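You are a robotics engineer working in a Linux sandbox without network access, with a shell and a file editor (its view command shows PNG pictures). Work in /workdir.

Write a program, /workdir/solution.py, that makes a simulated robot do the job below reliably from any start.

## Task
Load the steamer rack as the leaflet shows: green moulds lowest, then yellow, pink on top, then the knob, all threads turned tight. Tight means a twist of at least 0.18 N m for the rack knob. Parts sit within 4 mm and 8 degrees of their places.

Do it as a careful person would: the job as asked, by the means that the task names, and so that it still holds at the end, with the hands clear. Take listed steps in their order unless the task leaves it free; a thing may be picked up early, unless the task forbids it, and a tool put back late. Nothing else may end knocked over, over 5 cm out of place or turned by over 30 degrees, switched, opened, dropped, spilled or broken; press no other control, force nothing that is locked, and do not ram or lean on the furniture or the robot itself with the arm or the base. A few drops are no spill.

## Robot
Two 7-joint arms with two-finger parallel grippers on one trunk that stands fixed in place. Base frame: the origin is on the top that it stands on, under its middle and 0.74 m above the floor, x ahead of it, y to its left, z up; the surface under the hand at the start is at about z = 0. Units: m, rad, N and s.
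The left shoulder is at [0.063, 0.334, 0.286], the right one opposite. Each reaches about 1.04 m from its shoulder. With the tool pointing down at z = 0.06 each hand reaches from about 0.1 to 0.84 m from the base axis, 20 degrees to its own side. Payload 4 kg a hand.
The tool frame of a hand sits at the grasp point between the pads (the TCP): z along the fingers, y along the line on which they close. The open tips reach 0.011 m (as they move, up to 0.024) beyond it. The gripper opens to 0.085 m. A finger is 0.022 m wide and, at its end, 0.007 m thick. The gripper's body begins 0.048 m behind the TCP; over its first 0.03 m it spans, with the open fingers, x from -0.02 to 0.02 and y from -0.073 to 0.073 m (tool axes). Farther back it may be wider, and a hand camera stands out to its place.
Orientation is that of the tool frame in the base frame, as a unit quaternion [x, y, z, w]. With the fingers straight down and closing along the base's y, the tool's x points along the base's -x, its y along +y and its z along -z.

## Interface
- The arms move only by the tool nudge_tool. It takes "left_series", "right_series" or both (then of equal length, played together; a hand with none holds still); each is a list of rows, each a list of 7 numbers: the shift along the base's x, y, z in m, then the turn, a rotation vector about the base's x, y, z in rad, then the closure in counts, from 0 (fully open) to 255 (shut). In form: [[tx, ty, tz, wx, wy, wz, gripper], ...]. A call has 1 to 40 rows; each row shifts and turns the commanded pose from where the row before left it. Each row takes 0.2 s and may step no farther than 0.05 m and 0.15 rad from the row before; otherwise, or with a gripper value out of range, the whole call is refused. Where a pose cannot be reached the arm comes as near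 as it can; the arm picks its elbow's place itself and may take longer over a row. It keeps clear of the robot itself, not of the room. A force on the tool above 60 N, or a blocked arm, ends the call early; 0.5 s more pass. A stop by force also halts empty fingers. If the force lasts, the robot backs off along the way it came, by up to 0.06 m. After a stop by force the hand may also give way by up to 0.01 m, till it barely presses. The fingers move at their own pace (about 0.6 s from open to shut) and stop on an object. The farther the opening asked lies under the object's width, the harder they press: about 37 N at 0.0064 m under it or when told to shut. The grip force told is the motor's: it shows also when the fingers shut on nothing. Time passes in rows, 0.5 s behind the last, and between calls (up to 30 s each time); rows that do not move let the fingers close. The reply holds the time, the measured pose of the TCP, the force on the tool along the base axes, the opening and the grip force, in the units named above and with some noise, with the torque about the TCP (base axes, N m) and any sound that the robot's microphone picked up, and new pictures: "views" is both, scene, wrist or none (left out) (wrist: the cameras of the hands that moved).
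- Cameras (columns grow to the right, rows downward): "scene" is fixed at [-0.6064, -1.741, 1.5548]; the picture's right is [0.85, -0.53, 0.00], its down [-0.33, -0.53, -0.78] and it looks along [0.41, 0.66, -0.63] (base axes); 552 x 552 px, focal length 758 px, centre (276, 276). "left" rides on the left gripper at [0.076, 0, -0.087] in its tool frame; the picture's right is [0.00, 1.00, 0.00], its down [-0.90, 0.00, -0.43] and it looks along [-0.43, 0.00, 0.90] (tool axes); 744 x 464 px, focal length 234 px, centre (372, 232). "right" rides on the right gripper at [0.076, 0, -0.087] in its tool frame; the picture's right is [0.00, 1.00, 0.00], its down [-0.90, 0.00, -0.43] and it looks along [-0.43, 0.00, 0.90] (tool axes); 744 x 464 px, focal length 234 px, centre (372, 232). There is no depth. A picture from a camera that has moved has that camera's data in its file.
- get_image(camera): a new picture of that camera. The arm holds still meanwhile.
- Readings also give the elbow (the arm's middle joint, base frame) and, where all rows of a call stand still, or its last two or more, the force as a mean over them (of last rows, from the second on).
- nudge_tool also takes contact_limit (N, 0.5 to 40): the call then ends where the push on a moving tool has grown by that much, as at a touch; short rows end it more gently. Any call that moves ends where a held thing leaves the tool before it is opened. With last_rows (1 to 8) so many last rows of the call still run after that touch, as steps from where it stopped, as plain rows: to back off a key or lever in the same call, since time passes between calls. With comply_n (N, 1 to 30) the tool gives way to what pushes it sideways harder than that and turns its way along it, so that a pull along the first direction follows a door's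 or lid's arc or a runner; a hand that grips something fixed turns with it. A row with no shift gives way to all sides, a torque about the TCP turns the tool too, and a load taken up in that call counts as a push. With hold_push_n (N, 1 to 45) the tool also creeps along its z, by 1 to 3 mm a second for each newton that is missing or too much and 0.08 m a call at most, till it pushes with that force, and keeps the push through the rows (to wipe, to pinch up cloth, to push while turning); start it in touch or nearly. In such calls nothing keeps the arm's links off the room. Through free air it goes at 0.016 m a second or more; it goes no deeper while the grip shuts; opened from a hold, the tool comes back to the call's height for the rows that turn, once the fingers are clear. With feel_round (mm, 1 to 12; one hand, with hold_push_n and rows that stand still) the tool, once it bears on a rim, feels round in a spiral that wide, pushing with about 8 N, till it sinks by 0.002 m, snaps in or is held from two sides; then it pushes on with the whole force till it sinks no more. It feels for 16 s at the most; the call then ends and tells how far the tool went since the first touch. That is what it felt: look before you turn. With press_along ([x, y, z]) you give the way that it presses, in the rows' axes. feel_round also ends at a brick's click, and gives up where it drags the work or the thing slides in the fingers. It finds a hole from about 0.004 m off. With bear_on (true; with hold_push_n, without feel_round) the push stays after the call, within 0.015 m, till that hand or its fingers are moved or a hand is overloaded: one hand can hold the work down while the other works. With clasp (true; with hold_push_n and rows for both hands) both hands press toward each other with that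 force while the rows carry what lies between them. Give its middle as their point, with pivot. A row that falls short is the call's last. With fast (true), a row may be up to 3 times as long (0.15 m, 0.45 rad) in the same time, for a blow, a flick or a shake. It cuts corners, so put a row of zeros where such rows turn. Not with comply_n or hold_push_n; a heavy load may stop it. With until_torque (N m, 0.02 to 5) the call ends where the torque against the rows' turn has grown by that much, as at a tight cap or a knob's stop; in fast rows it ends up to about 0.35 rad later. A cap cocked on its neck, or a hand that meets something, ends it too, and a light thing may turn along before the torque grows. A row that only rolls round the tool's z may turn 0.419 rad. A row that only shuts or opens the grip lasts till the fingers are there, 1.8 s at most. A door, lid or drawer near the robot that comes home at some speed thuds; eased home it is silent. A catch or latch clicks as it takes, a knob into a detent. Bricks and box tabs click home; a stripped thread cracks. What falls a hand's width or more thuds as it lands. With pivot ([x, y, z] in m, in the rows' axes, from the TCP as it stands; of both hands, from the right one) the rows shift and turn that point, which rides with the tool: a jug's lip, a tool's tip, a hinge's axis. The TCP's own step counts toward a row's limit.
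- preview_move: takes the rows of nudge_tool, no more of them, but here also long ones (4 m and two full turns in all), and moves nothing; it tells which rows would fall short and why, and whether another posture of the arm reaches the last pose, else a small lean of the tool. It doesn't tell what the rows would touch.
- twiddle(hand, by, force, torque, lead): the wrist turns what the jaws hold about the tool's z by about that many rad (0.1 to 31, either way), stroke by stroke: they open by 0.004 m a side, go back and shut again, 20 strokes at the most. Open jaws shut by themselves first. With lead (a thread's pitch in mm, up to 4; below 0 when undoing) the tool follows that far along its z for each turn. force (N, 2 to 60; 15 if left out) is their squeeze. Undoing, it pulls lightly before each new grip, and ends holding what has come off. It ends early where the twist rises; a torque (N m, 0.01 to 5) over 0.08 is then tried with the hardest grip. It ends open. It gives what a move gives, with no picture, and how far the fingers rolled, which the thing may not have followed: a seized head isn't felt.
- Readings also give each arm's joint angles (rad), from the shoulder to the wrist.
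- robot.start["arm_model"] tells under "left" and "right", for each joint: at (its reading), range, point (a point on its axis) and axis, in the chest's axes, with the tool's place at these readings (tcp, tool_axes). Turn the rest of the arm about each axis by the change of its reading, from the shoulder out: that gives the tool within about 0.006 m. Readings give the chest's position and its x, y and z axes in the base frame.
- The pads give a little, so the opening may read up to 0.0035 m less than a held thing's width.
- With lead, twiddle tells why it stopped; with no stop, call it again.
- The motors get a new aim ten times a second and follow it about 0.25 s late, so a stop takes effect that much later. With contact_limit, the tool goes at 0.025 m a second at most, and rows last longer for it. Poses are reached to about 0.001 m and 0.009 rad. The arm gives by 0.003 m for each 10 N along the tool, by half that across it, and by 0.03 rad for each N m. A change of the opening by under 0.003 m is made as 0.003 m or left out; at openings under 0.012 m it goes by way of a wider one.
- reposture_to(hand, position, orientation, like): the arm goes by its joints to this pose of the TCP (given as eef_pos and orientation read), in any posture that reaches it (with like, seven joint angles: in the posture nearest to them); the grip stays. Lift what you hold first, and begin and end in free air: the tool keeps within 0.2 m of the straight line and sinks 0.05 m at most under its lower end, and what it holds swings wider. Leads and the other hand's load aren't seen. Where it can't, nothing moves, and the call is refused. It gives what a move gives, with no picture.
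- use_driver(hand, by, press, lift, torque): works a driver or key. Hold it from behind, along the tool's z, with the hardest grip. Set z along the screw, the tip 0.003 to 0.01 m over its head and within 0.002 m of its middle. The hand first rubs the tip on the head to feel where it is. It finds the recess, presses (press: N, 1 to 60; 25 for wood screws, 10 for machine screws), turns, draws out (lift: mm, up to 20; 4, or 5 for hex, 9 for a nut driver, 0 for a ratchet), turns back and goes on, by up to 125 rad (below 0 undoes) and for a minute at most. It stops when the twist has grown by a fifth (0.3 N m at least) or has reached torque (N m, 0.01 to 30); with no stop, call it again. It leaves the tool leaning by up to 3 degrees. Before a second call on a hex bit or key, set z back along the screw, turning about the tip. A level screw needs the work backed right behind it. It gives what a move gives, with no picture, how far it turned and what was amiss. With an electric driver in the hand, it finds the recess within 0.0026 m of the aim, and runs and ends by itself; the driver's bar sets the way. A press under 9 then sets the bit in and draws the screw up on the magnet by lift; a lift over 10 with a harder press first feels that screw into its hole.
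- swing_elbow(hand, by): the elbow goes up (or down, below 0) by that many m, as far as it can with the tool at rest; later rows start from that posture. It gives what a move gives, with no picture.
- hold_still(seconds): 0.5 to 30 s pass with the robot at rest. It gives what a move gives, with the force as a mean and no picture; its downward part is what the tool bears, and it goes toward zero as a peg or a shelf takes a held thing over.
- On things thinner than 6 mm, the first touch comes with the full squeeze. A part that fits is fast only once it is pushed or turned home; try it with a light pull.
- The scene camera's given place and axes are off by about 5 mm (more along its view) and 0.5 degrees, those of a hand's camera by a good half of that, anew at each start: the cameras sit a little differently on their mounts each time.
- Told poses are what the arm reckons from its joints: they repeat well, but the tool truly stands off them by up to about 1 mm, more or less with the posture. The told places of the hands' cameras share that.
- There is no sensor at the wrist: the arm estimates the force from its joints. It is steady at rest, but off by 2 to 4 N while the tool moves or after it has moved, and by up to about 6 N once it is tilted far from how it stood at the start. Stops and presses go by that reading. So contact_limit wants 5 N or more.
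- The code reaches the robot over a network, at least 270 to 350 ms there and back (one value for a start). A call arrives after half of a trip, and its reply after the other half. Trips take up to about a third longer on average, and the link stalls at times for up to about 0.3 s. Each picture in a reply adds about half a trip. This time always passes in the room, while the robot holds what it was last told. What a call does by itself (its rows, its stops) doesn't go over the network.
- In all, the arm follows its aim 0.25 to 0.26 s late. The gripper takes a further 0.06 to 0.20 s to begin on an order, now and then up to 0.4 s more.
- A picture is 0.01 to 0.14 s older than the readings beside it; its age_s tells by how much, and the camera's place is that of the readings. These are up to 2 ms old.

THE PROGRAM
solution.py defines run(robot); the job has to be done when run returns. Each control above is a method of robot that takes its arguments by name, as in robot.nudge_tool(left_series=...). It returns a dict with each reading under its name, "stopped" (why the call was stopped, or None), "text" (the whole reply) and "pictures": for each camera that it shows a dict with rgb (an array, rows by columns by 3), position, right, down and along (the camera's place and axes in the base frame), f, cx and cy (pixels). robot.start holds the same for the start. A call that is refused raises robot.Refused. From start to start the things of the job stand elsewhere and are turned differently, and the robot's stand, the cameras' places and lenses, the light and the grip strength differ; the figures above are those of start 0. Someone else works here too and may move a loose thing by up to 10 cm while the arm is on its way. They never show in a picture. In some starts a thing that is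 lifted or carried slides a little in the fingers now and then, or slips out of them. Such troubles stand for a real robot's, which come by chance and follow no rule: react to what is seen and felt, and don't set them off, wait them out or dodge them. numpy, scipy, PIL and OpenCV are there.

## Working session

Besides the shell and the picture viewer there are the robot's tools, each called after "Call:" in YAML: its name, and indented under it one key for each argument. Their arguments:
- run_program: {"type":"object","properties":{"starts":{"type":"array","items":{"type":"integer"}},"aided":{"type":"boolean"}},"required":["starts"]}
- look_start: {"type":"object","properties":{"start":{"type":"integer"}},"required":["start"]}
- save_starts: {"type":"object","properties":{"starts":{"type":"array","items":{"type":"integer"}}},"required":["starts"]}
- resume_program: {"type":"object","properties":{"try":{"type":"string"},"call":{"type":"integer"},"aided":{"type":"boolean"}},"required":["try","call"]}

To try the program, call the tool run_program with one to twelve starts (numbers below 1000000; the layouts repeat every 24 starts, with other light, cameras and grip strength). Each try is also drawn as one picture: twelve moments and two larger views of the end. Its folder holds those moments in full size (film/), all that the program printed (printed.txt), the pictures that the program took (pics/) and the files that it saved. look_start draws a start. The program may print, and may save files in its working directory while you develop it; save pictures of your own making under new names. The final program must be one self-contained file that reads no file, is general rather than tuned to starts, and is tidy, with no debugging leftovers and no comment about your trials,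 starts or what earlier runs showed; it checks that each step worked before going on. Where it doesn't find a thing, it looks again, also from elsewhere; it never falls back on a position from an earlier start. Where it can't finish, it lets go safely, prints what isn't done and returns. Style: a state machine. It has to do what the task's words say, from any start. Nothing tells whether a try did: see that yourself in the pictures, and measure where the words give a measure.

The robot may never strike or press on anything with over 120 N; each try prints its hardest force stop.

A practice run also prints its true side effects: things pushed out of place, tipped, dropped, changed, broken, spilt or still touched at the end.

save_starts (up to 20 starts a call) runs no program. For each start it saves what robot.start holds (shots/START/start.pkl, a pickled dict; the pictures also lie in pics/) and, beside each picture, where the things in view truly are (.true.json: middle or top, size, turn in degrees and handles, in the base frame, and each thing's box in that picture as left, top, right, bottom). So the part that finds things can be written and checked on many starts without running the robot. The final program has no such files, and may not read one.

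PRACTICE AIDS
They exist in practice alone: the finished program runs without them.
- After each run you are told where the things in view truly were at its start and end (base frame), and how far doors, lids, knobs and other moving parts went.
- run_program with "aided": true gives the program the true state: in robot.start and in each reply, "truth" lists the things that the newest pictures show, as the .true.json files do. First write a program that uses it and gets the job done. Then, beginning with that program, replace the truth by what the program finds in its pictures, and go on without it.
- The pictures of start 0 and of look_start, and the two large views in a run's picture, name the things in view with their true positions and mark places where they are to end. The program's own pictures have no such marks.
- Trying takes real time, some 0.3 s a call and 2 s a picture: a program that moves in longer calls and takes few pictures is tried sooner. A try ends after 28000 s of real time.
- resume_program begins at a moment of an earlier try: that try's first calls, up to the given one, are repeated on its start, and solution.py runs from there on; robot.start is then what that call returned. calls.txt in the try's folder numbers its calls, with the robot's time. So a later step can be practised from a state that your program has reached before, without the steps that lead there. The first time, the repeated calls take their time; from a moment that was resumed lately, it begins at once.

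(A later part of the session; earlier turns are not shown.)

```bash
cd /workdir; cat src/a_head.py src/b_kin.py src/c_arm.py
```

```text
"""Loads the steamer rack as its leaflet shows.

Order of work: plate, three green moulds, spacer, plate, three yellow moulds, spacer, plate,
three pink moulds, knob.  Every part is round, so it is found and measured by fitting circles
to the hand cameras' pictures.  Every move is first played through on a model of arms and room.
Lengths are in m and angles in rad, in the base frame unless a comment says otherwise.
"""
import math
from collections import Counter
from dataclasses import dataclass, field, replace
from itertools import islice, product

import cv2
import numpy as np
from scipy.optimize import least_squares
from scipy.spatial.distance import cdist
from scipy.spatial.transform import Rotation

TAU = 2 * math.pi
UP = np.array([0.0, 0.0, 1.0])
AZIMUTHS = np.radians(np.arange(-180, 180, 15))

# ---------------------------------------------------------------------------------- the parts

MOULD_COLOURS = ("green", "yellow", "pink")          # from the lowest tier to the top one
RADIUS = {"mould": 0.026, "plate": 0.075, "spacer": 0.011, "knob": 0.019, "foot": 0.07}
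HEIGHT = {"mould": 0.034, "plate": 0.020, "spacer": 0.026, "knob": 0.040, "foot": 0.162}
TRAY_FLOOR = 0.004
SHEET = 0.003                                        # thickness of a plate
HUB_RADIUS, BORE_RADIUS, ROD_RADIUS = 0.012, 0.00575, 0.005
HOLE_RADIUS, HOLE_OFFSET = 0.023, 0.046
VENT_RADIUS = 0.0027
VENTS = ((0.034, 0.0), (0.048, 0.0), (0.062, 0.0), (0.066, 0.2443), (0.066, -0.2443))
COLLAR_TOP = 0.034                                   # the lowest plate rests here
TIER = HEIGHT["plate"] + HEIGHT["spacer"]
MOULD_SEAT = 0.019                                   # a seated mould's rim above its plate's underside
ROD_TOP = HEIGHT["foot"]
STRAYING = 0.14                                      # how far a part is taken to get by itself


class Trouble(Exception):
    """A step did not work out; the state machine decides what to do about it."""


@dataclass(eq=False)
class Part:
    kind: str
    xy: np.ndarray
    base: float = 0.0                                # height of its underside
    yaw: float = 0.0                                 # the way from a plate's hub to a hole, or to a lying part's top
    colour: str = ""
    tip: float = 0.0                                 # by how much it has fallen over
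    views: list = field(default_factory=list)        # pictures taken since it has stood there

    @property
    def top(self):
        return self.base + (2 * RADIUS[self.kind] if self.lying else HEIGHT[self.kind])

    @property
    def lying(self):
        """Whether it is on its side; its place is then the middle of its widest piece."""
        return 0 < self.tip < math.pi

    @property
    def racked(self):
        """Whether it is up on the rack, and not on the table or a tray."""
        return bool(self.base > 0.012)

    @property
    def name(self):
        return f"{self.colour} {self.kind}".strip()


# ------------------------------------------------------------------------------ small geometry

def wrap(angle, period=TAU):
    return (angle + period / 2) % period - period / 2


def heading(angle):
    return np.stack([np.cos(angle), np.sin(angle)], -1)


def bearing(vector):
    return np.arctan2(vector[..., 1], vector[..., 0])


def length(vector):
    return np.sqrt(np.einsum("...i,...i", vector, vector))


def cross(a, b):
    return a[..., [1, 2, 0]] * b[..., [2, 0, 1]] - a[..., [2, 0, 1]] * b[..., [1, 2, 0]]


def turn(axis, angle):
    """Rotation matrices about the x (0), y (1) or z (2) axis."""
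    angle = np.asarray(angle, float)
    i, j = (axis + 1) % 3, (axis + 2) % 3
    matrix = np.zeros(angle.shape + (3, 3))
    matrix[..., axis, axis] = 1
    matrix[..., i, i] = matrix[..., j, j] = np.cos(angle)
    matrix[..., j, i] = np.sin(angle)
    matrix[..., i, j] = -np.sin(angle)
    return matrix


def transposed(matrix):
    return np.swapaxes(matrix, -1, -2)


def tool_axes(pose):
    """A pose is (x, y, z, azimuth, tilt).  The fingers close level and across the azimuth; the
    wrist leans by the tilt towards the azimuth, and the camera is on the side away from it."""
    return turn(2, pose[..., 3]) @ turn(1, pose[..., 4]) @ np.diag([-1.0, 1.0, -1.0])


def resample(corners, step, swing, ease=False):
    """Poses along a polyline of poses, at most about `step` and `swing` apart."""
    corners = np.asarray(corners, float)
    delta = np.diff(corners, axis=0)
    cost = np.maximum(length(delta[:, :3]) / step, length(delta[:, 3:]) / swing) + 1e-9
    reach = np.r_[0, np.cumsum(cost)]
    share = np.linspace(0, 1, math.ceil(reach[-1] * (1.5 if ease else 1)) + 1)
    if ease:
        share = share * share * (3 - 2 * share)
    return np.stack([np.interp(share * reach[-1], reach, column) for column in corners.T], -1)


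def raised(pose, by):
    return pose + np.array([0, 0, by, 0, 0])


def turned(pose, by):
    return pose + np.array([0, 0, 0, by, 0])


# ---------------------------------------------------------------------------------- kinematics

class Kinematics:
    """One arm's chain.  All methods take whole arrays of postures or poses."""

    def __init__(self, model, chest):
        self.at = np.array(model["at"])
        self.low, self.high = np.array(model["range"]).T
        points, axes = np.array(model["point"]) + chest, np.array(model["axis"])
        axes /= length(axes)[:, None]
        self.hinges = np.stack([np.c_[points, np.ones(7)], np.c_[axes, np.zeros(7)]], -1)
        self.twists = np.zeros((7, 4, 4))
        self.twists[:, :3, :3] = cross(np.eye(3), axes[:, None])
        self.twists[:, :3, 3] = cross(points, axes)
        self.tool = np.r_[np.c_[np.array(model["tool_axes"]).T, model["tcp"] + chest], [(0, 0, 0, 1)]]
        joints, axes, tcp, self.upright_tool = self.forward(np.zeros(7))
        self.sense = np.sign(axes.sum(1))
        self.shoulder = np.r_[joints[0, :2], joints[1, 2]]
        self.upper, self.fore, self.reach = np.diff(np.r_[joints[[1, 3, 5], 2], tcp[2]])

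    def forward(self, q):
        """Joint points, joint axes, TCP and tool axes."""
        angle = (q - self.at)[..., None, None]
        frames = np.eye(4) + np.sin(angle) * self.twists + (1 - np.cos(angle)) * (self.twists @ self.twists)
        for i in range(1, 7):
            frames[..., i, :, :] = frames[..., i - 1, :, :] @ frames[..., i, :, :]
        hinges, tool = frames @ self.hinges, frames[..., 6, :3, :] @ self.tool
        return hinges[..., :3, 0], hinges[..., :3, 1], tool[..., 3], tool[..., :3]

    def jacobian(self, q):
        """The tool's motion for each joint (7 by 6), the elbow's rise for each, TCP and tool axes."""
        joints, hinges, tcp, tool = self.forward(q)
        rise = cross(hinges, joints[..., 3:4, :] - joints)[..., 2] * (np.arange(7) < 3)
        return np.concatenate([cross(hinges, tcp[..., None, :] - joints), hinges], -1), rise, tcp, tool

    def step(self, q, position, axes):
        """The least joint change towards a tool pose, as the arm itself makes it; the miss before it;
        and the joint change that lifts the elbow most with the tool at rest."""
        jacobian, rise, tcp, tool = self.jacobian(q)
        miss = np.concatenate([position - tcp, 0.5 * cross(transposed(tool), transposed(axes)).sum(-2)], -1)
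        wanted = np.concatenate([miss[..., None], transposed(jacobian) @ rise[..., None]], -1)
        change = jacobian @ np.linalg.solve(transposed(jacobian) @ jacobian + 1e-6 * np.eye(6), wanted)
        return q + change[..., 0], length(miss), rise - change[..., 1]

    def follow(self, q, poses):
        """The postures that rows along these poses lead through; NaN once the arm falls short."""
        track = []
        for position, axes in zip(poses[..., :3], tool_axes(poses)):
            moved = self.step(self.step(q, position, axes)[0], position, axes)[0]
            q = np.where(np.abs(moved - q).max(-1, keepdims=True) < 0.5, moved, np.nan)
            track.append(q)
        return np.array(track)

    def swings(self, q, leeway):
        """The postures on the elbow's way down and on its way up, with the tool at rest.

        They are NaN near the top of its circle: it stops short of it, and might leave it either way."""
        _, _, position, axes = self.forward(q)
        way, least_rate = np.array([[-1.0], [1.0]]), np.array([[0.02], [0.034]]) - 0.03 * leeway
        q, track, going, before = np.stack([q, q]), [], True, 0
        for _ in range(14):
            q, _, lift = self.step(q, position, axes)
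            rate = length(lift)
            free = lift * (way / (rate + 1e-9))[..., None]
            going = going & (rate > least_rate) & ((free * before).sum(-1) >= 0)
            track.append(np.where(going[..., None], q, np.nan))
            q, before = q + 0.17 * free, free
        return np.array(track)

    def agility(self, q):
        """How far a posture is from those in which the hand cannot move in some direction."""
        jacobian = self.jacobian(q)[0]
        return np.sqrt(np.abs(np.linalg.eigvalsh(transposed(jacobian) @ jacobian)[..., 0]))

    def postures(self, poses):
        """For each pose, postures over a range of elbow places; NaN where there is none."""
        position, axes = poses[:, None, :3], tool_axes(poses)[:, None]
        span = position - self.reach * axes[..., 2] - self.shoulder
        far = length(span)[..., None]
        along = (self.upper ** 2 - self.fore ** 2 + far ** 2) / (2 * far)
        side = cross(span, UP)
        side /= length(side)[..., None] + 1e-9
        swivel = np.radians(np.arange(-96, 97, 12))[:, None]
        ring = np.cos(swivel) * cross(side, span / far) + np.sin(swivel) * side
        elbow = span / far * along + np.sqrt(np.maximum(self.upper ** 2 - along ** 2, 0)) * ring
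        q1, q2 = bearing(elbow), np.arccos(np.clip(elbow[..., 2] / length(elbow), -1, 1))
        frame = turn(2, q1) @ turn(1, q2)
        fore = (transposed(frame) @ (span - elbow)[..., None])[..., 0]
        q3, q4 = bearing(fore), np.arccos(np.clip(fore[..., 2] / length(fore), -1, 1))
        rest = transposed(frame @ turn(2, q3) @ turn(1, q4)) @ axes @ self.upright_tool.T
        q5, q6 = bearing(rest[..., 2]), np.arccos(np.clip(rest[..., 2, 2], -1, 1))
        q7 = np.arctan2(rest[..., 2, 1], -rest[..., 2, 0])
        q = np.stack([q1, q2, q3, q4, q5, q6, q7], -1) * self.sense
        moved = self.step(q, position, axes)[0]
        return np.where(np.abs(moved - q).max(-1, keepdims=True) < 0.3, moved, np.nan)

    def slack(self, q):
        """The angle that each joint has left to its limit; the elbow may go closer to being folded."""
        return np.minimum(q - self.low, self.high + 0.1 * (np.arange(7) == 3) - q)

    def elbow_height(self, q):
        return self.forward(q)[0][..., 3, 2]

    def links(self, q):
        """Balls (x, y, z, radius) that cover upper arm and forearm, and the tool's pose."""
        joints, _, tcp, tool = self.forward(q)
        shoulder, elbow, wrist = (joints[..., i, None, :] for i in (1, 3, 5))
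        centres = np.concatenate([shoulder + np.array([[0.4], [0.6], [0.8], [1]]) * (elbow - shoulder),
                                  elbow + np.array([[0.25], [0.5], [0.75], [1]]) * (wrist - elbow)], -2)
        radii = np.broadcast_to([0.05, 0.05, 0.055, 0.065, 0.052, 0.048, 0.048, 0.055], centres.shape[:-1])
        return np.concatenate([centres, radii[..., None]], -1), tcp, tool


# ------------------------------------------------------------------------- the hand's own shape

CAMERA = np.array([0.076, 0.0, -0.087])              # tool frame
FULLY_OPEN = 0.085
PAD_HALF_WIDTH = 0.011
WRIST_BALLS = np.array([(0, 0, -0.25, 0.047), (0, 0, -0.2, 0.047), (0, 0, -0.145, 0.043),
                        (0.055, 0.025, -0.17, 0.025), (0.055, -0.025, -0.17, 0.025)])
BRACKET_BALLS = np.array([(0.077, 0, -0.1, 0.022), (-0.04, 0, -0.105, 0.024)])


def finger_reach(opening):
    """How far the finger tips stand beyond the TCP: they swing out as they close."""
    return math.sqrt(0.057 ** 2 - (opening / 2 - 0.005) ** 2) - 0.0321


def finger_balls(opening):
    """Balls (x, y, z, radius) in the tool frame that cover the fingers and the palm."""
    pad, tip = opening / 2, finger_reach(opening)
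    balls = [(x, pad + 0.004, tip - z, 0.004) for x in (-0.0075, 0, 0.0075)
             for z in (0.0035, 0.011, 0.019, 0.027, 0.035)]
    balls += [(0, pad + 0.008, tip - z, 0.007) for z in (0.011, 0.021, 0.031)]
    for x in (-0.011, 0, 0.011):
        balls += [(x, pad + y, tip - 0.044, 0.009) for y in (0.009, 0.022)]
        balls += [(x, y, z, 0.008) for y, z in np.linspace((pad + 0.008, tip - 0.053), (0.014, -0.08), 4)]
    for x in (-0.005, 0.005):
        balls += [(x, y, z, 0.01) for y, z in np.linspace((pad + 0.028, tip - 0.052), (0.062, -0.072), 3)]
    balls += [(0, 0.008, -0.06, 0.013), (0, 0.024, -0.076, 0.014), (0, 0.042, -0.084, 0.013)]
    balls = np.array(balls)
    return np.vstack([balls, balls * (1, -1, 1, 1)])


def carried(balls, position, axes):
    """Tool-frame balls in the base frame, for any number of tool poses."""
    centres = position[..., None, :] + balls[:, :3] @ transposed(axes)
    return np.concatenate([centres, np.broadcast_to(balls[:, 3:], centres.shape[:-1] + (1,))], -1)


# ------------------------------------------------------------------------------------ the room

FAR = 0.06                                           # gaps wider than this need not be exact


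def post_gap(balls, posts):
    """Each ball's distance from the nearest upright cylinder (x, y, radius, bottom, top)."""
    x, y, z, size = np.moveaxis(balls, -1, 0)
    gap = np.full(x.shape, FAR)
    for *middle, radius, bottom, top in posts:
        over = np.maximum(z - top, bottom - z)
        near = over - size < FAR
        if near.any():
            out, over = np.sqrt((x[near] - middle[0]) ** 2 + (y[near] - middle[1]) ** 2) - radius, over[near]
            apart = np.where((out > 0) & (over > 0), np.sqrt(out ** 2 + over ** 2), np.maximum(out, over))
            gap[near] = np.minimum(gap[near], apart - size[near])
    return gap


def ball_gap(balls, others):
    """Each ball's distance from the nearest of the others."""
    squares = ((balls[..., :3] ** 2).sum(-1)[..., None] + (others[..., None, :, :3] ** 2).sum(-1)
               - 2 * balls[..., :3] @ transposed(others[..., :3]))
    return (np.sqrt(np.abs(squares)) - others[..., None, :, 3]).min(-1) - balls[..., 3]


class Room:
    """The shelf overhead, the two walls, the leaflet and the robot's camera mast.

    Until the trays have been seen, walls and leaflet are taken to be as near as they can be."""
    SHELF_UNDERSIDE = 0.688
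    MAST = ((0, 0, 0.058, 0, 0.12), (0.025, 0, 0.04, 0.11, 0.17), (-0.06, 0, 0.05, 0.11, 0.2),
            *((0.04 - 0.235 * z, 0, 0.034, z - 0.06, z + 0.06) for z in np.arange(0.2, 0.9, 0.12)))   # it leans back
    CLUTTER = 0.06                                   # nothing loose on the table is higher
    TRAY_PLACES = np.array([(-0.047, -0.083), (-0.047, 0), (0.094, 0.083)])     # of the plates; x and y each sorted
< truncated lines 323-546 >
...st stands in these postures.

        Below 0 a margin is broken."""
        valid = np.isfinite(q).all(-1)
        links, tcp, tool = self.kin.links(q[valid])
        wrist = carried(WRIST_BALLS, tcp, tool)
        gaps = self.surroundings_gap(np.concatenate([links, wrist], -2), [post for post in posts if post[4] > 0.1])
        gaps[:, :8] = np.minimum(gaps[:, :8], links[..., 2] - links[..., 3] - Room.CLUTTER)
        gaps[:, 8:] = np.minimum(gaps[:, 8:], ball_gap(wrist, links[:, :3]))
        slack = self.kin.slack(q[valid]) - JOINT_MARGIN
        untangled = np.minimum(slack[:, [2, 4]].min(1) / 1.4, AMPLE + q[valid, 1] * self.kin.sense[1])
        eases = np.full(valid.shape + (9 + gaps.shape[1],), -10.0)
        eases[valid] = np.c_[slack / 0.25, np.maximum(untangled, 0.2),
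                             (self.kin.agility(q[valid]) - LEAST_AGILITY) / 0.06, (gaps - ARM_MARGIN) / 0.03]
        return eases + self.boldness

    def standing_ease(self, poses, posts):
        """The ease at each pose with the best place of the elbow, however the rolling joints are wound."""
        return np.delete(self.eases(self.kin.postures(poses), posts), [0, 2, 4, 6, 7], -1).min(-1).max(-1)

    def hand_gap(self, poses, opening, posts, load=()):
        """The clearance of the fingers, and of what they hold, at each pose."""
        balls = np.vstack([finger_balls(opening), BRACKET_BALLS, *load])
        return self.surroundings_gap(carried(balls, poses[..., :3], tool_axes(poses)), posts).min(-1)

    # -- planning

    def aim_at(self, pose, onward, cost, posts, purpose=None):
        """The aim, if any posture at this pose lets the arm go on along the legs."""
        q = self.kin.postures(pose[None])[0]
        q = np.vstack([q, q * (1, -1, 1, 1, 1, 1, 1) + (math.pi, 0, math.pi, 0, 0, 0, 0)])
        if self.q[5] * self.kin.sense[5] < 0:        # the wrist is bent the other way
            q = np.vstack([q, q * (1, 1, 1, 1, 1, -1, 1) + (0, 0, 0, 0, math.pi, 0, math.pi)])
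        q = wrap(q[self.eases(wrap(q), posts).min(-1) >= 0])
        end = len(q) and self.rehearse(Reach.of(q), onward, posts)
        return Aim(pose, onward, q[np.unique(end.origin)], cost, purpose) if end else None

    def outset(self, reach, posts):
        """The least eases for the first legs: what stands too tight may stay so, but get no worse."""
        return np.minimum(self.eases(reach.q, posts).max(0) - 0.05, 0)

    def swung(self, reach, posts, least, leeway):
        """These postures, and all that a swing of the elbow leads to."""
        q = self.kin.swings(reach.q, leeway)[1:]
        eases, rises = self.eases(q, posts), self.kin.elbow_height(q) - self.kin.elbow_height(reach.q)
        costs = SWING_COST * (1 + (np.abs(rises) < 0.02)) + 0.1 * np.abs(rises) + 0.2 * np.maximum.accumulate(strain(eases.min(-1)))
        worth = np.logical_and.accumulate((eases >= least).all(-1)) & (np.abs(rises) > 0.012)
        before, none = reach.take(np.r_[np.arange(len(reach.q)), np.nonzero(worth)[2]]), 0 * reach.cost
        return Reach(np.vstack([reach.q, q[worth]]), before.cost + np.r_[none, costs[worth]], before.origin,
                     np.column_stack([before.rises, np.r_[none, rises[worth]]]))

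    def followed(self, reach, leg, posts, least):
        """Where a leg takes these postures, and which of them have room all along it."""
        track = self.kin.follow(reach.q, leg)
        eases = self.eases(track, posts)
        return (replace(reach, q=track[-1], cost=reach.cost + 0.005 * len(leg) + strain(eases.min(-1)).mean(0)),
                (eases >= least).all((0, 2)))

    def rehearse(self, reach, legs, posts, leeway=0.0):
        """Plays legs through on the model, with every swing before each; None if there is no way."""
        outset = self.outset(reach, posts)
        for count, leg in enumerate(legs):
            least = np.minimum(outset * (count < 2), -leeway)
            reach, free = self.followed(self.swung(reach, posts, least, leeway).thinned(), leg, posts, least)
            if not free.any():
                return None
            reach = reach.take(free)
        return reach

    def bearing_change(self, start, end):
        """By how much the arm turns about its column between two places."""
        return bearing(end[:2] - self.kin.shoulder[:2]) - bearing(start[:2] - self.kin.shoulder[:2])

    def winding(self, twist):
        """About how far the last joint turns, if the hand is turned by this much against the arm."""
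        return -self.kin.sense[6] * twist

    def path(self, start, end, level, ramp, course):
        """A path of the hand between two poses: straight, round the arm's column, or wider round it.

        Over the share `ramp` of the way at each end the hand goes to and from the level."""
        share = np.linspace(0, 1, 10)
        path = start + share[:, None] * (end - start)
        if course != "straight":
            column = self.kin.shoulder[:2]
            radius = np.interp(share, (0, 1), length(path[[0, -1], :2] - column))
            radius += 0.09 * np.sin(math.pi * share) * (course == "wide")
            angle = bearing(start[:2] - column) + share * self.bearing_change(start, end)
            path[:, :2] = column + radius[:, None] * heading(angle)
        path[:, 2] = np.interp(share, (0, ramp, 1 - ramp, 1), (start[2], level, level, end[2])) if ramp else level
        return np.vstack([start, path, end])

    def passes(self, paths, posts):
        """Whether the empty hand has room along these paths, given by their poses along the first axis."""
        least = min(ARM_MARGIN, self.hand_gap(self.pose, self.opening, posts) - 0.002)
        return self.hand_gap(paths, self.opening, posts).min(0) >= least

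    def plain_paths(self, start, end, posts, least_ease):
        """Those of the usual paths between two poses that seem to have room for the empty hand."""
        for ramp in (1 / 3, 0):
            for course in COURSES:
                path = self.path(start, end, max(CRUISE, (start[2] + end[2]) / 2), ramp, course)
                rolling = abs(end[3] - start[3] - self.bearing_change(start, end)) > 1 and min(start[4], end[4]) > 0.2
                for path in (upright_midway(path), path) if rolling else (path,):
                    if self.passes(resample(path, 0.015, 0.1), posts) and self.standing_ease(path[2:-2], posts).min() >= least_ease:
                        yield path

    def completed(self, q, route, return_route, aim, posts):
        """The way along a route that ends in this posture, plainly on to the end of the aim's
        return route, with the wrist going either way round, and back along that."""
        reach, start, target = Reach.of(q), route[-1], return_route[-1]
        before, after = legs_between(route), legs_between(return_route[::-1])
        unturned = start[3] + self.bearing_change(start, target)
        rolls = {by: abs(q[6] + self.winding(by)) for by in wrap(target[3] - unturned) + TAU * np.arange(-1, 2)}
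        for by in sorted((by for by in rolls if rolls[by] < 3.8), key=rolls.get):
            end = np.r_[target[:3], unturned + by, target[4]]
            for path in islice(self.plain_paths(start, end, posts, self.outset(reach, posts).min()), 1 if before or after else 3):
                there = self.rehearse(reach, legs_of(path), posts)
                done = there and self.rehearse(there, after + aim.onward, posts)
                if done:
                    return Way(aim, before + legs_of(path) + after, aim.cost + done.cost.min() + 0.1 * len(before))
                if there:
                    break
        return None

    def detour_to(self, aims, posts, patience):
        """Grows routes from the arm and from the aims in turn, and tries to join those that come close."""
        out, back = Detours(self, [Aim(self.pose, [], self.q[None], 0.0)], posts), Detours(self, aims, posts)
        for count in range(patience):
            outs, backs = (np.arange(len(out.q)), back.grow(out.q)) if count % 2 else (out.grow(back.q), np.arange(len(back.q)))
            gaps = apart(out.q[outs], back.q[backs])
            guess = np.where(gaps < 2, gaps + 0.3 * (out.cost[outs, None] + back.cost[backs]), np.inf)
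            for _ in range(3):
                if np.isfinite(guess).any():
                    row, column = np.unravel_index(guess.argmin(), guess.shape)
                    guess[row], guess[:, column], i, k = np.inf, np.inf, outs[row], backs[column]
                    way = self.completed(out.q[i], out.routes[i], back.routes[k], back.aims[k], posts)
                    if way:
                        return way
        return None

    def way_to(self, aims, posts, patience):
        """The cheapest way found to one of these aims, which come the likeliest first; or None."""
        tried, ways = [], []
        for aim in aims:
            tried.append(aim)
            ways += filter(None, [self.completed(self.q, self.pose[None], aim.pose[None], aim, posts)])
            if ways and min(way.cost for way in ways) < aim.cost + 0.8 + 0.3 * len(tried):
                break
        if tried and not ways:
            return self.detour_to(tried, posts, patience)
        return min(ways, key=lambda way: way.cost, default=None)

    # -- moves

    def call(self, control, **arguments):
        try:
            self.readings.update(control(**arguments))
        except self.robot.Refused as refusal:
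            raise Trouble(f"the {self.side} arm refused a move: {refusal}") from refusal
        if self.readings["stopped"]:
            self.aim = self.position, self.axes
        return self.readings["stopped"]

    def rows(self, poses):
        positions = np.vstack([self.aim[0], poses[:, :3]])
        axes = np.concatenate([self.aim[1][None], tool_axes(poses)])
        turns = Rotation.from_matrix(axes[1:] @ transposed(axes[:-1])).as_rotvec()
        return [[*map(float, row), self.closure] for row in np.hstack([np.diff(positions, axis=0), turns])]

    def glide(self, *corners, step=0.03, swing=0.13, **options):
        """Moves the tool through these poses; gives the reason if it was stopped on the way."""
        corners = np.vstack([self.pose, *corners])
        corners[:, 3] = np.unwrap(corners[:, 3])
        poses = resample(corners, step, swing, ease=True)[1:]
        for piece in np.array_split(poses, math.ceil(len(poses) / 40)):
            rows = self.rows(piece)
            self.aim = piece[-1, :3], tool_axes(piece[-1])
            stopped = self.call(self.robot.nudge_tool, **{self.side + "_series": rows}, **options)
            if stopped:
                return stopped
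        return None

    def move(self, *corners, **options):
        """A glide through free air, which has to arrive."""
        stopped = self.glide(*corners, **options)
        if stopped or length(self.position - self.aim[0]) > 0.006:
            self.aim = self.position, self.axes
            raise Trouble(f"the {self.side} hand did not arrive: {stopped or 'it fell short'}")

    def swing(self, rise):
        before = self.q
        stopped = self.call(self.robot.swing_elbow, hand=self.side, by=float(rise + math.copysign(0.003, rise)))
        if stopped or length(self.q - before) < 0.025:
            raise Trouble(f"the {self.side} elbow did not swing: {stopped or 'it fell short'}")

    def go(self, legs, posts, ahead=()):
        """Goes along these legs, and leaves the elbow where it is needed for the legs ahead."""
        legs, swings = list(legs), 0
        while legs or ahead:
            tries = (self.rehearse(Reach.of(self.q), [*legs, *ahead], posts, leeway) for leeway in (0, 0.15, 0.35))
            reach = next(filter(None, tries), None)
            if reach is None or swings > 4:
                raise Trouble(f"the {self.side} arm has no room to go on")
            rises = reach.rises[(reach.cost + 0.05 * swings * (reach.rises[:, 0] != 0)).argmin()]
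            if rises[0]:
                self.swing(rises[0])
                swings += 1
            elif legs:
                count = min(np.r_[np.flatnonzero(rises), len(legs), 4])
                self.move(*(leg[1:] for leg in legs[:count]))
                legs, swings = legs[count:], 0
            else:
                break

    def set_opening(self, opening):
        self.closure = int(np.clip(round(255 * (1 - opening / FULLY_OPEN)), 0, 255))
        self.call(self.robot.nudge_tool, **{self.side + "_series": [[0.0] * 6 + [self.closure]]})

    def grip(self, width, squeeze):
        """Shuts the fingers on a thing this wide, and a little further if they press only feebly."""
        self.set_opening(width - squeeze)
        if self.holds(width) and self.grip_force < 12:
            self.set_opening(width - squeeze - 0.004)

    def rise(self, posts):
        """Lifts the hand straight up, clear of the parts round it."""
        pose = self.pose
        top = max([Room.CLUTTER] + [top for x, y, radius, _, top in posts if length(pose[:2] - (x, y)) < radius + 0.08])
        if pose[2] < top + 0.04:
            self.glide(raised(pose, top + 0.04 - pose[2]), contact_limit=15)

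    def shot(self):
        return Shot(self, self.robot.get_image(camera=self.side)["pictures"][self.side])

    # -- places to stand

    def stand_at(self, poses, posts, dislike, patience):
        """Takes the empty hand to the least disliked of these poses that it finds a way to."""
        for self.boldness in (0.0, BOLD):
            ease = np.minimum(self.standing_ease(poses, posts), (self.hand_gap(poses, self.opening, posts) - ARM_MARGIN) / 0.03)
            order = [k for k in np.argsort(dislike + 2 * strain(ease)) if ease[k] >= 0]
            way = self.way_to(filter(None, (self.aim_at(poses[k], [], dislike[k], posts) for k in order[:6])), posts, patience)
            if way:
                self.go(way.legs, posts)
                return
        raise Trouble(f"the {self.side} arm finds no way to where it should stand")

    def stand_over(self, eye, azimuth, posts):
        """Brings the camera to this point, looking down, with the hand near this azimuth."""
        poses = np.array([(0, 0, 0, azimuth + by, tilt) for by in np.arange(12) * TAU / 12 for tilt in (0.1, 0.3)])
        poses[:, :3] = eye - tool_axes(poses) @ CAMERA
        self.stand_at(poses, posts, np.abs(wrap(poses[:, 3] - azimuth)), 40)

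    def park(self, posts):
        """Folds the arm away to its own side of the table."""
        places = np.array(PARKING[self.side])
        if length(places - self.position[:2]).min() > 0.02 or self.position[2] < CRUISE - 0.02:
            start = self.pose
            poses = np.array([(*place, CRUISE, start[3] + self.bearing_change(start, place) + by, 0)
                              for place in places for by in (0, 0.7, -0.7, 1.4, -1.4)])
            self.stand_at(poses, posts, 0.1 * np.arange(len(poses)), 150)
```

```bash
cd /workdir; sed -n 175,217p src/b_kin.py; sed -n 1,195p src/c_arm.py
```

```text
class Room:
    """The shelf overhead, the two walls, the leaflet and the robot's camera mast.

    Until the trays have been seen, walls and leaflet are taken to be as near as they can be."""
    SHELF_UNDERSIDE = 0.688
    MAST = ((0, 0, 0.058, 0, 0.12), (0.025, 0, 0.04, 0.11, 0.17), (-0.06, 0, 0.05, 0.11, 0.2),
            *((0.04 - 0.235 * z, 0, 0.034, z - 0.06, z + 0.06) for z in np.arange(0.2, 0.9, 0.12)))   # it leans back
    CLUTTER = 0.06                                   # nothing loose on the table is higher
    TRAY_PLACES = np.array([(-0.047, -0.083), (-0.047, 0), (0.094, 0.083)])     # of the plates; x and y each sorted
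    LAST_ROW = 0.081                                 # of the moulds, behind the shelf's front

    def __init__(self):
        self.shelf_front, self.back_wall, self.side_wall = 0.255, 0.64, 0.41
        self.leaflet_front, self.leaflet_side = 0.39, -0.08

    def fit_round(self, parts):
        """Widens the room by what is seen: the plates' tray stands in its corner, and the leaflet
        beside that tray, behind the last row of moulds."""
        plates = np.sort([part.xy for part in parts if part.kind == "plate"], axis=0)
        if len(plates):
            x, y = (plates - self.TRAY_PLACES[-len(plates):]).min(0)
            x = max([x] + sorted(part.xy[0] - self.LAST_ROW for part in parts if part.kind == "mould")[:-2])
            self.shelf_front = max(self.shelf_front, x)
            self.back_wall = max(self.back_wall, x + 0.37)
            self.side_wall = max(self.side_wall, y + 0.31)
            self.leaflet_front = max(self.leaflet_front, x + 0.133)
            self.leaflet_side = min(self.leaflet_side, (plates - self.TRAY_PLACES[:len(plates)])[:, 1].max() - 0.37)

    def is_bare(self, xy, radius):
        """Whether a thing this wide stands here on the strip of table between its edge and the trays."""
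        return -0.38 + radius < xy[0] - self.shelf_front < -0.125 - radius and length(xy) > radius + 0.08 and abs(xy[1]) < 0.45

    def gap(self, balls):
        x, y, z, radius = np.moveaxis(balls, -1, 0)
        before, below = self.shelf_front - x, self.SHELF_UNDERSIDE - z
        shelf = np.where((before > 0) & (below > 0), np.hypot(before, below), np.maximum(before, below))
        leaflet = np.maximum.reduce([0.89 * (self.leaflet_front + 0.5 * z - x), z - 0.27, y - self.leaflet_side])
        nearest = np.minimum.reduce([shelf, leaflet, self.back_wall - x, self.side_wall - y])
        return np.minimum(nearest - radius, post_gap(balls, self.MAST))


# ------------------------------------------------------------------------------- moving an arm

ARM_MARGIN = 0.012                                   # least distance of a link from anything
JOINT_MARGIN = 0.22                                  # least angle left to a joint limit
LEAST_AGILITY = 0.055
BOLD = 0.3                                           # the ease by which margins are cut where there is no other way
AMPLE = 0.7                                          # more ease than this is no better
SWING_COST = 0.04
CRUISE = ROD_TOP + 0.055                             # the empty hand travels at least this high
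COURSES = ("round", "wide", "straight")
PARKING = {"left": ((0.28, 0.5), (0.34, 0.29), (0.27, 0.3)), "right": ((0.13, -0.61), (0.1, -0.56))}

STRIDE = np.array([0.14, 0.14, 0.06, 0.75, 0.3])     # the longest leg of a detour
DETOUR_BOUNDS = (-0.1, -0.7, 0.17, -np.inf, -0.3), (0.52, 0.55, 0.36, np.inf, 1.0)


@dataclass
class Reach:
    """Postures that the arm can be in at the end of some legs.  Each has what it costs to get
    there, the number of the posture that it set out from, and the elbow's rise before each leg."""
    q: np.ndarray
    cost: np.ndarray
    origin: np.ndarray
    rises: np.ndarray

    @classmethod
    def of(cls, q, cost=0.0):
        q = np.atleast_2d(q)
        return cls(q, np.zeros(len(q)) + cost, np.arange(len(q)), np.zeros((len(q), 0)))

    def take(self, which):
        return Reach(self.q[which], self.cost[which], self.origin[which], self.rises[which])

    def thinned(self):
        """Without the postures that are close to a cheaper one."""
        kept, left = [], np.argsort(self.cost)
        while len(left):
            kept.append(left[0])
            left = left[length(self.q[left] - self.q[left[0]]) > 0.14]
        return self.take(kept)


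@dataclass
class Aim:
    """A pose for the empty hand, the legs that are to follow, and the postures there that allow them."""
    pose: np.ndarray
    onward: list
    postures: np.ndarray
    cost: float
    purpose: object = None


@dataclass
class Way:
    aim: Aim
    legs: list
    cost: float


def apart(postures, others):
    """How far each posture is from each of the others; the joints that carry the arm count most."""
    weights = (1.5, 4, 0.7, 2.5, 0.3, 0.5, 0.2)
    return cdist(postures * weights, others * weights)


def most_novel(postures, known, count):
    """The numbers of those postures that are most unlike the known ones and each other."""
    novelty, chosen = apart(postures, known).min(1), []
    while len(chosen) < min(count, len(postures)):
        chosen.append(novelty.argmax())
        novelty = np.minimum(novelty, apart(postures, postures[chosen[-1:]])[:, 0])
    return chosen


def legs_of(path):
    """Cuts a path of the hand into short legs, between which the elbow may be swung."""
    poses = resample(path, 0.035, 0.15)
    cuts = np.linspace(0, len(poses) - 1, math.ceil((len(poses) - 1) / 5) + 1).round().astype(int)
    return [poses[a:b + 1] for a, b in zip(cuts, cuts[1:])]


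def upright_midway(path):
    """The same path with the hand held upright in its middle, where it then rolls more easily."""
    return np.c_[path[:, :4], path[:, 4] * np.clip(np.abs(np.linspace(-2.5, 2.5, len(path))) - 1, 0, 1)]


def strain(ease):
    return np.maximum(AMPLE - ease, 0) ** 2


def legs_between(poses):
    return [resample(ends, 0.035, 0.15) for ends in zip(poses, poses[1:])]


class Detours:
    """A tree of routes for the empty hand, which branch out from the postures of some aims.

    They unwind a joint, or bring the elbow over the top of its circle, which no swing does."""

    def __init__(self, arm, aims, posts):
        self.arm, self.posts = arm, posts
        self.aims = [aim for aim in aims for _ in aim.postures]
        self.routes = [aim.pose[None] for aim in self.aims]
        self.q, self.cost = np.vstack([aim.postures for aim in aims]), np.array([aim.cost for aim in self.aims])
        self.staleness = np.zeros(len(self.q))

    def grow(self, wanted):
        """Adds random legs to the routes that end near the wanted postures or in new ground."""
        arm, posts, draw = self.arm, self.posts, self.arm.draw
        parents = np.argsort(self.staleness)[:25]
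        self.staleness[parents] += 0.5
        reach = Reach.of(self.q[parents], self.cost[parents])
        least = arm.outset(reach, posts) if len(self.q) < 50 else 0.05
        reach = arm.swung(reach, posts, least, 0)
        reach = reach.take(draw.integers(len(reach.q), size=600))
        starts = np.array([self.routes[k][-1] for k in parents[reach.origin]])
        ends = np.clip(starts + STRIDE * draw.uniform(-1, 1, starts.shape), *DETOUR_BOUNDS)
        reach, free = arm.followed(reach, np.linspace(starts, ends, 6), posts, least)
        kept = np.flatnonzero(free)[most_novel(reach.q[free], self.q, 90)]
        kept = kept[arm.passes(np.linspace(starts[kept], ends[kept], 12), posts)]
        reach = reach.take(kept)
        self.aims += [self.aims[k] for k in parents[reach.origin]]
        self.routes += [np.vstack([self.routes[k], end]) for k, end in zip(parents[reach.origin], ends[kept])]
        self.staleness = np.r_[self.staleness, apart(reach.q, wanted).min(1) - 3 * apart(reach.q, self.q).min(1)]
        self.q, self.cost = np.vstack([self.q, reach.q]), np.r_[self.cost, reach.cost]
        return np.arange(len(self.q) - len(kept), len(self.q))


class Arm:
    """One arm: its readings, its clearance in the room, and its moves.

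    The hand goes exactly along the rows that it is given, while the elbow drifts along.  The shelf
    is too low for the elbow, so it is swung aside, with the hand at rest, wherever that is needed."""

    def __init__(self, robot, side, readings, room):
        self.robot, self.side, self.readings, self.room = robot, side, readings, room
        self.kin = Kinematics(robot.start["arm_model"][side], np.array(robot.start["chest position"]))
        self.column = (*self.kin.shoulder[:2], 0.05, 0, 0.34)
        self.housing = (*self.kin.shoulder[:2], 0.08, 0.18, 0.34)      # of the shoulder, whichever way it is turned
        self.other = None
        self.aim = self.position, self.axes          # the commanded pose
        self.closure = 0
        self.mount = np.zeros(6)                     # the camera's true place on its mount
        self.boldness = 0.0                          # of the way that it is on
        self.shunned = []                            # grips that have not worked
        self.draw = np.random.default_rng(0)

    @property
    def q(self):
        return np.array(self.readings[self.side + "_joint angles"])

    @property
    def position(self):
        return np.array(self.readings[self.side + "_eef_pos"])

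    @property
    def axes(self):
        return Rotation.from_quat(self.readings[self.side + "_orientation"]).as_matrix()

    @property
    def opening(self):
        return self.readings[self.side + "_opening"]

    @property
    def pose(self):
        """The commanded pose as (x, y, z, azimuth, tilt)."""
        position, axes = self.aim
        azimuth = bearing(axes[:, 1]) - math.pi / 2
        return np.r_[position, azimuth, math.atan2(-axes[:2, 2] @ heading(azimuth), -axes[2, 2])]

    @property
    def grip_force(self):
        return self.readings[self.side + "_finger_force"]

    def holds(self, width):
        return self.grip_force > 2 and abs(self.opening - width) < 0.008

    # -- clearance

    def outline(self):
        """A few balls that cover the whole arm as it stands now."""
        links, tcp, tool = self.kin.links(self.q)
        hand = np.vstack([WRIST_BALLS, BRACKET_BALLS, (0, 0.035, -0.06, 0.045), (0, -0.035, -0.06, 0.045),
                          (0, 0, -0.01, 0.055)])
        return np.vstack([links, carried(hand, tcp, tool)])

    def surroundings_gap(self, balls, posts):
        return np.minimum.reduce([self.room.gap(balls), ball_gap(balls, self.other.outline()),
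                                  post_gap(balls, [self.column, self.other.column, self.other.housing, *posts])])

    def eases(self, q, posts):
        """How freely each joint and each piece of arm and wrist stands in these postures.

        Below 0 a margin is broken."""
        valid = np.isfinite(q).all(-1)
```

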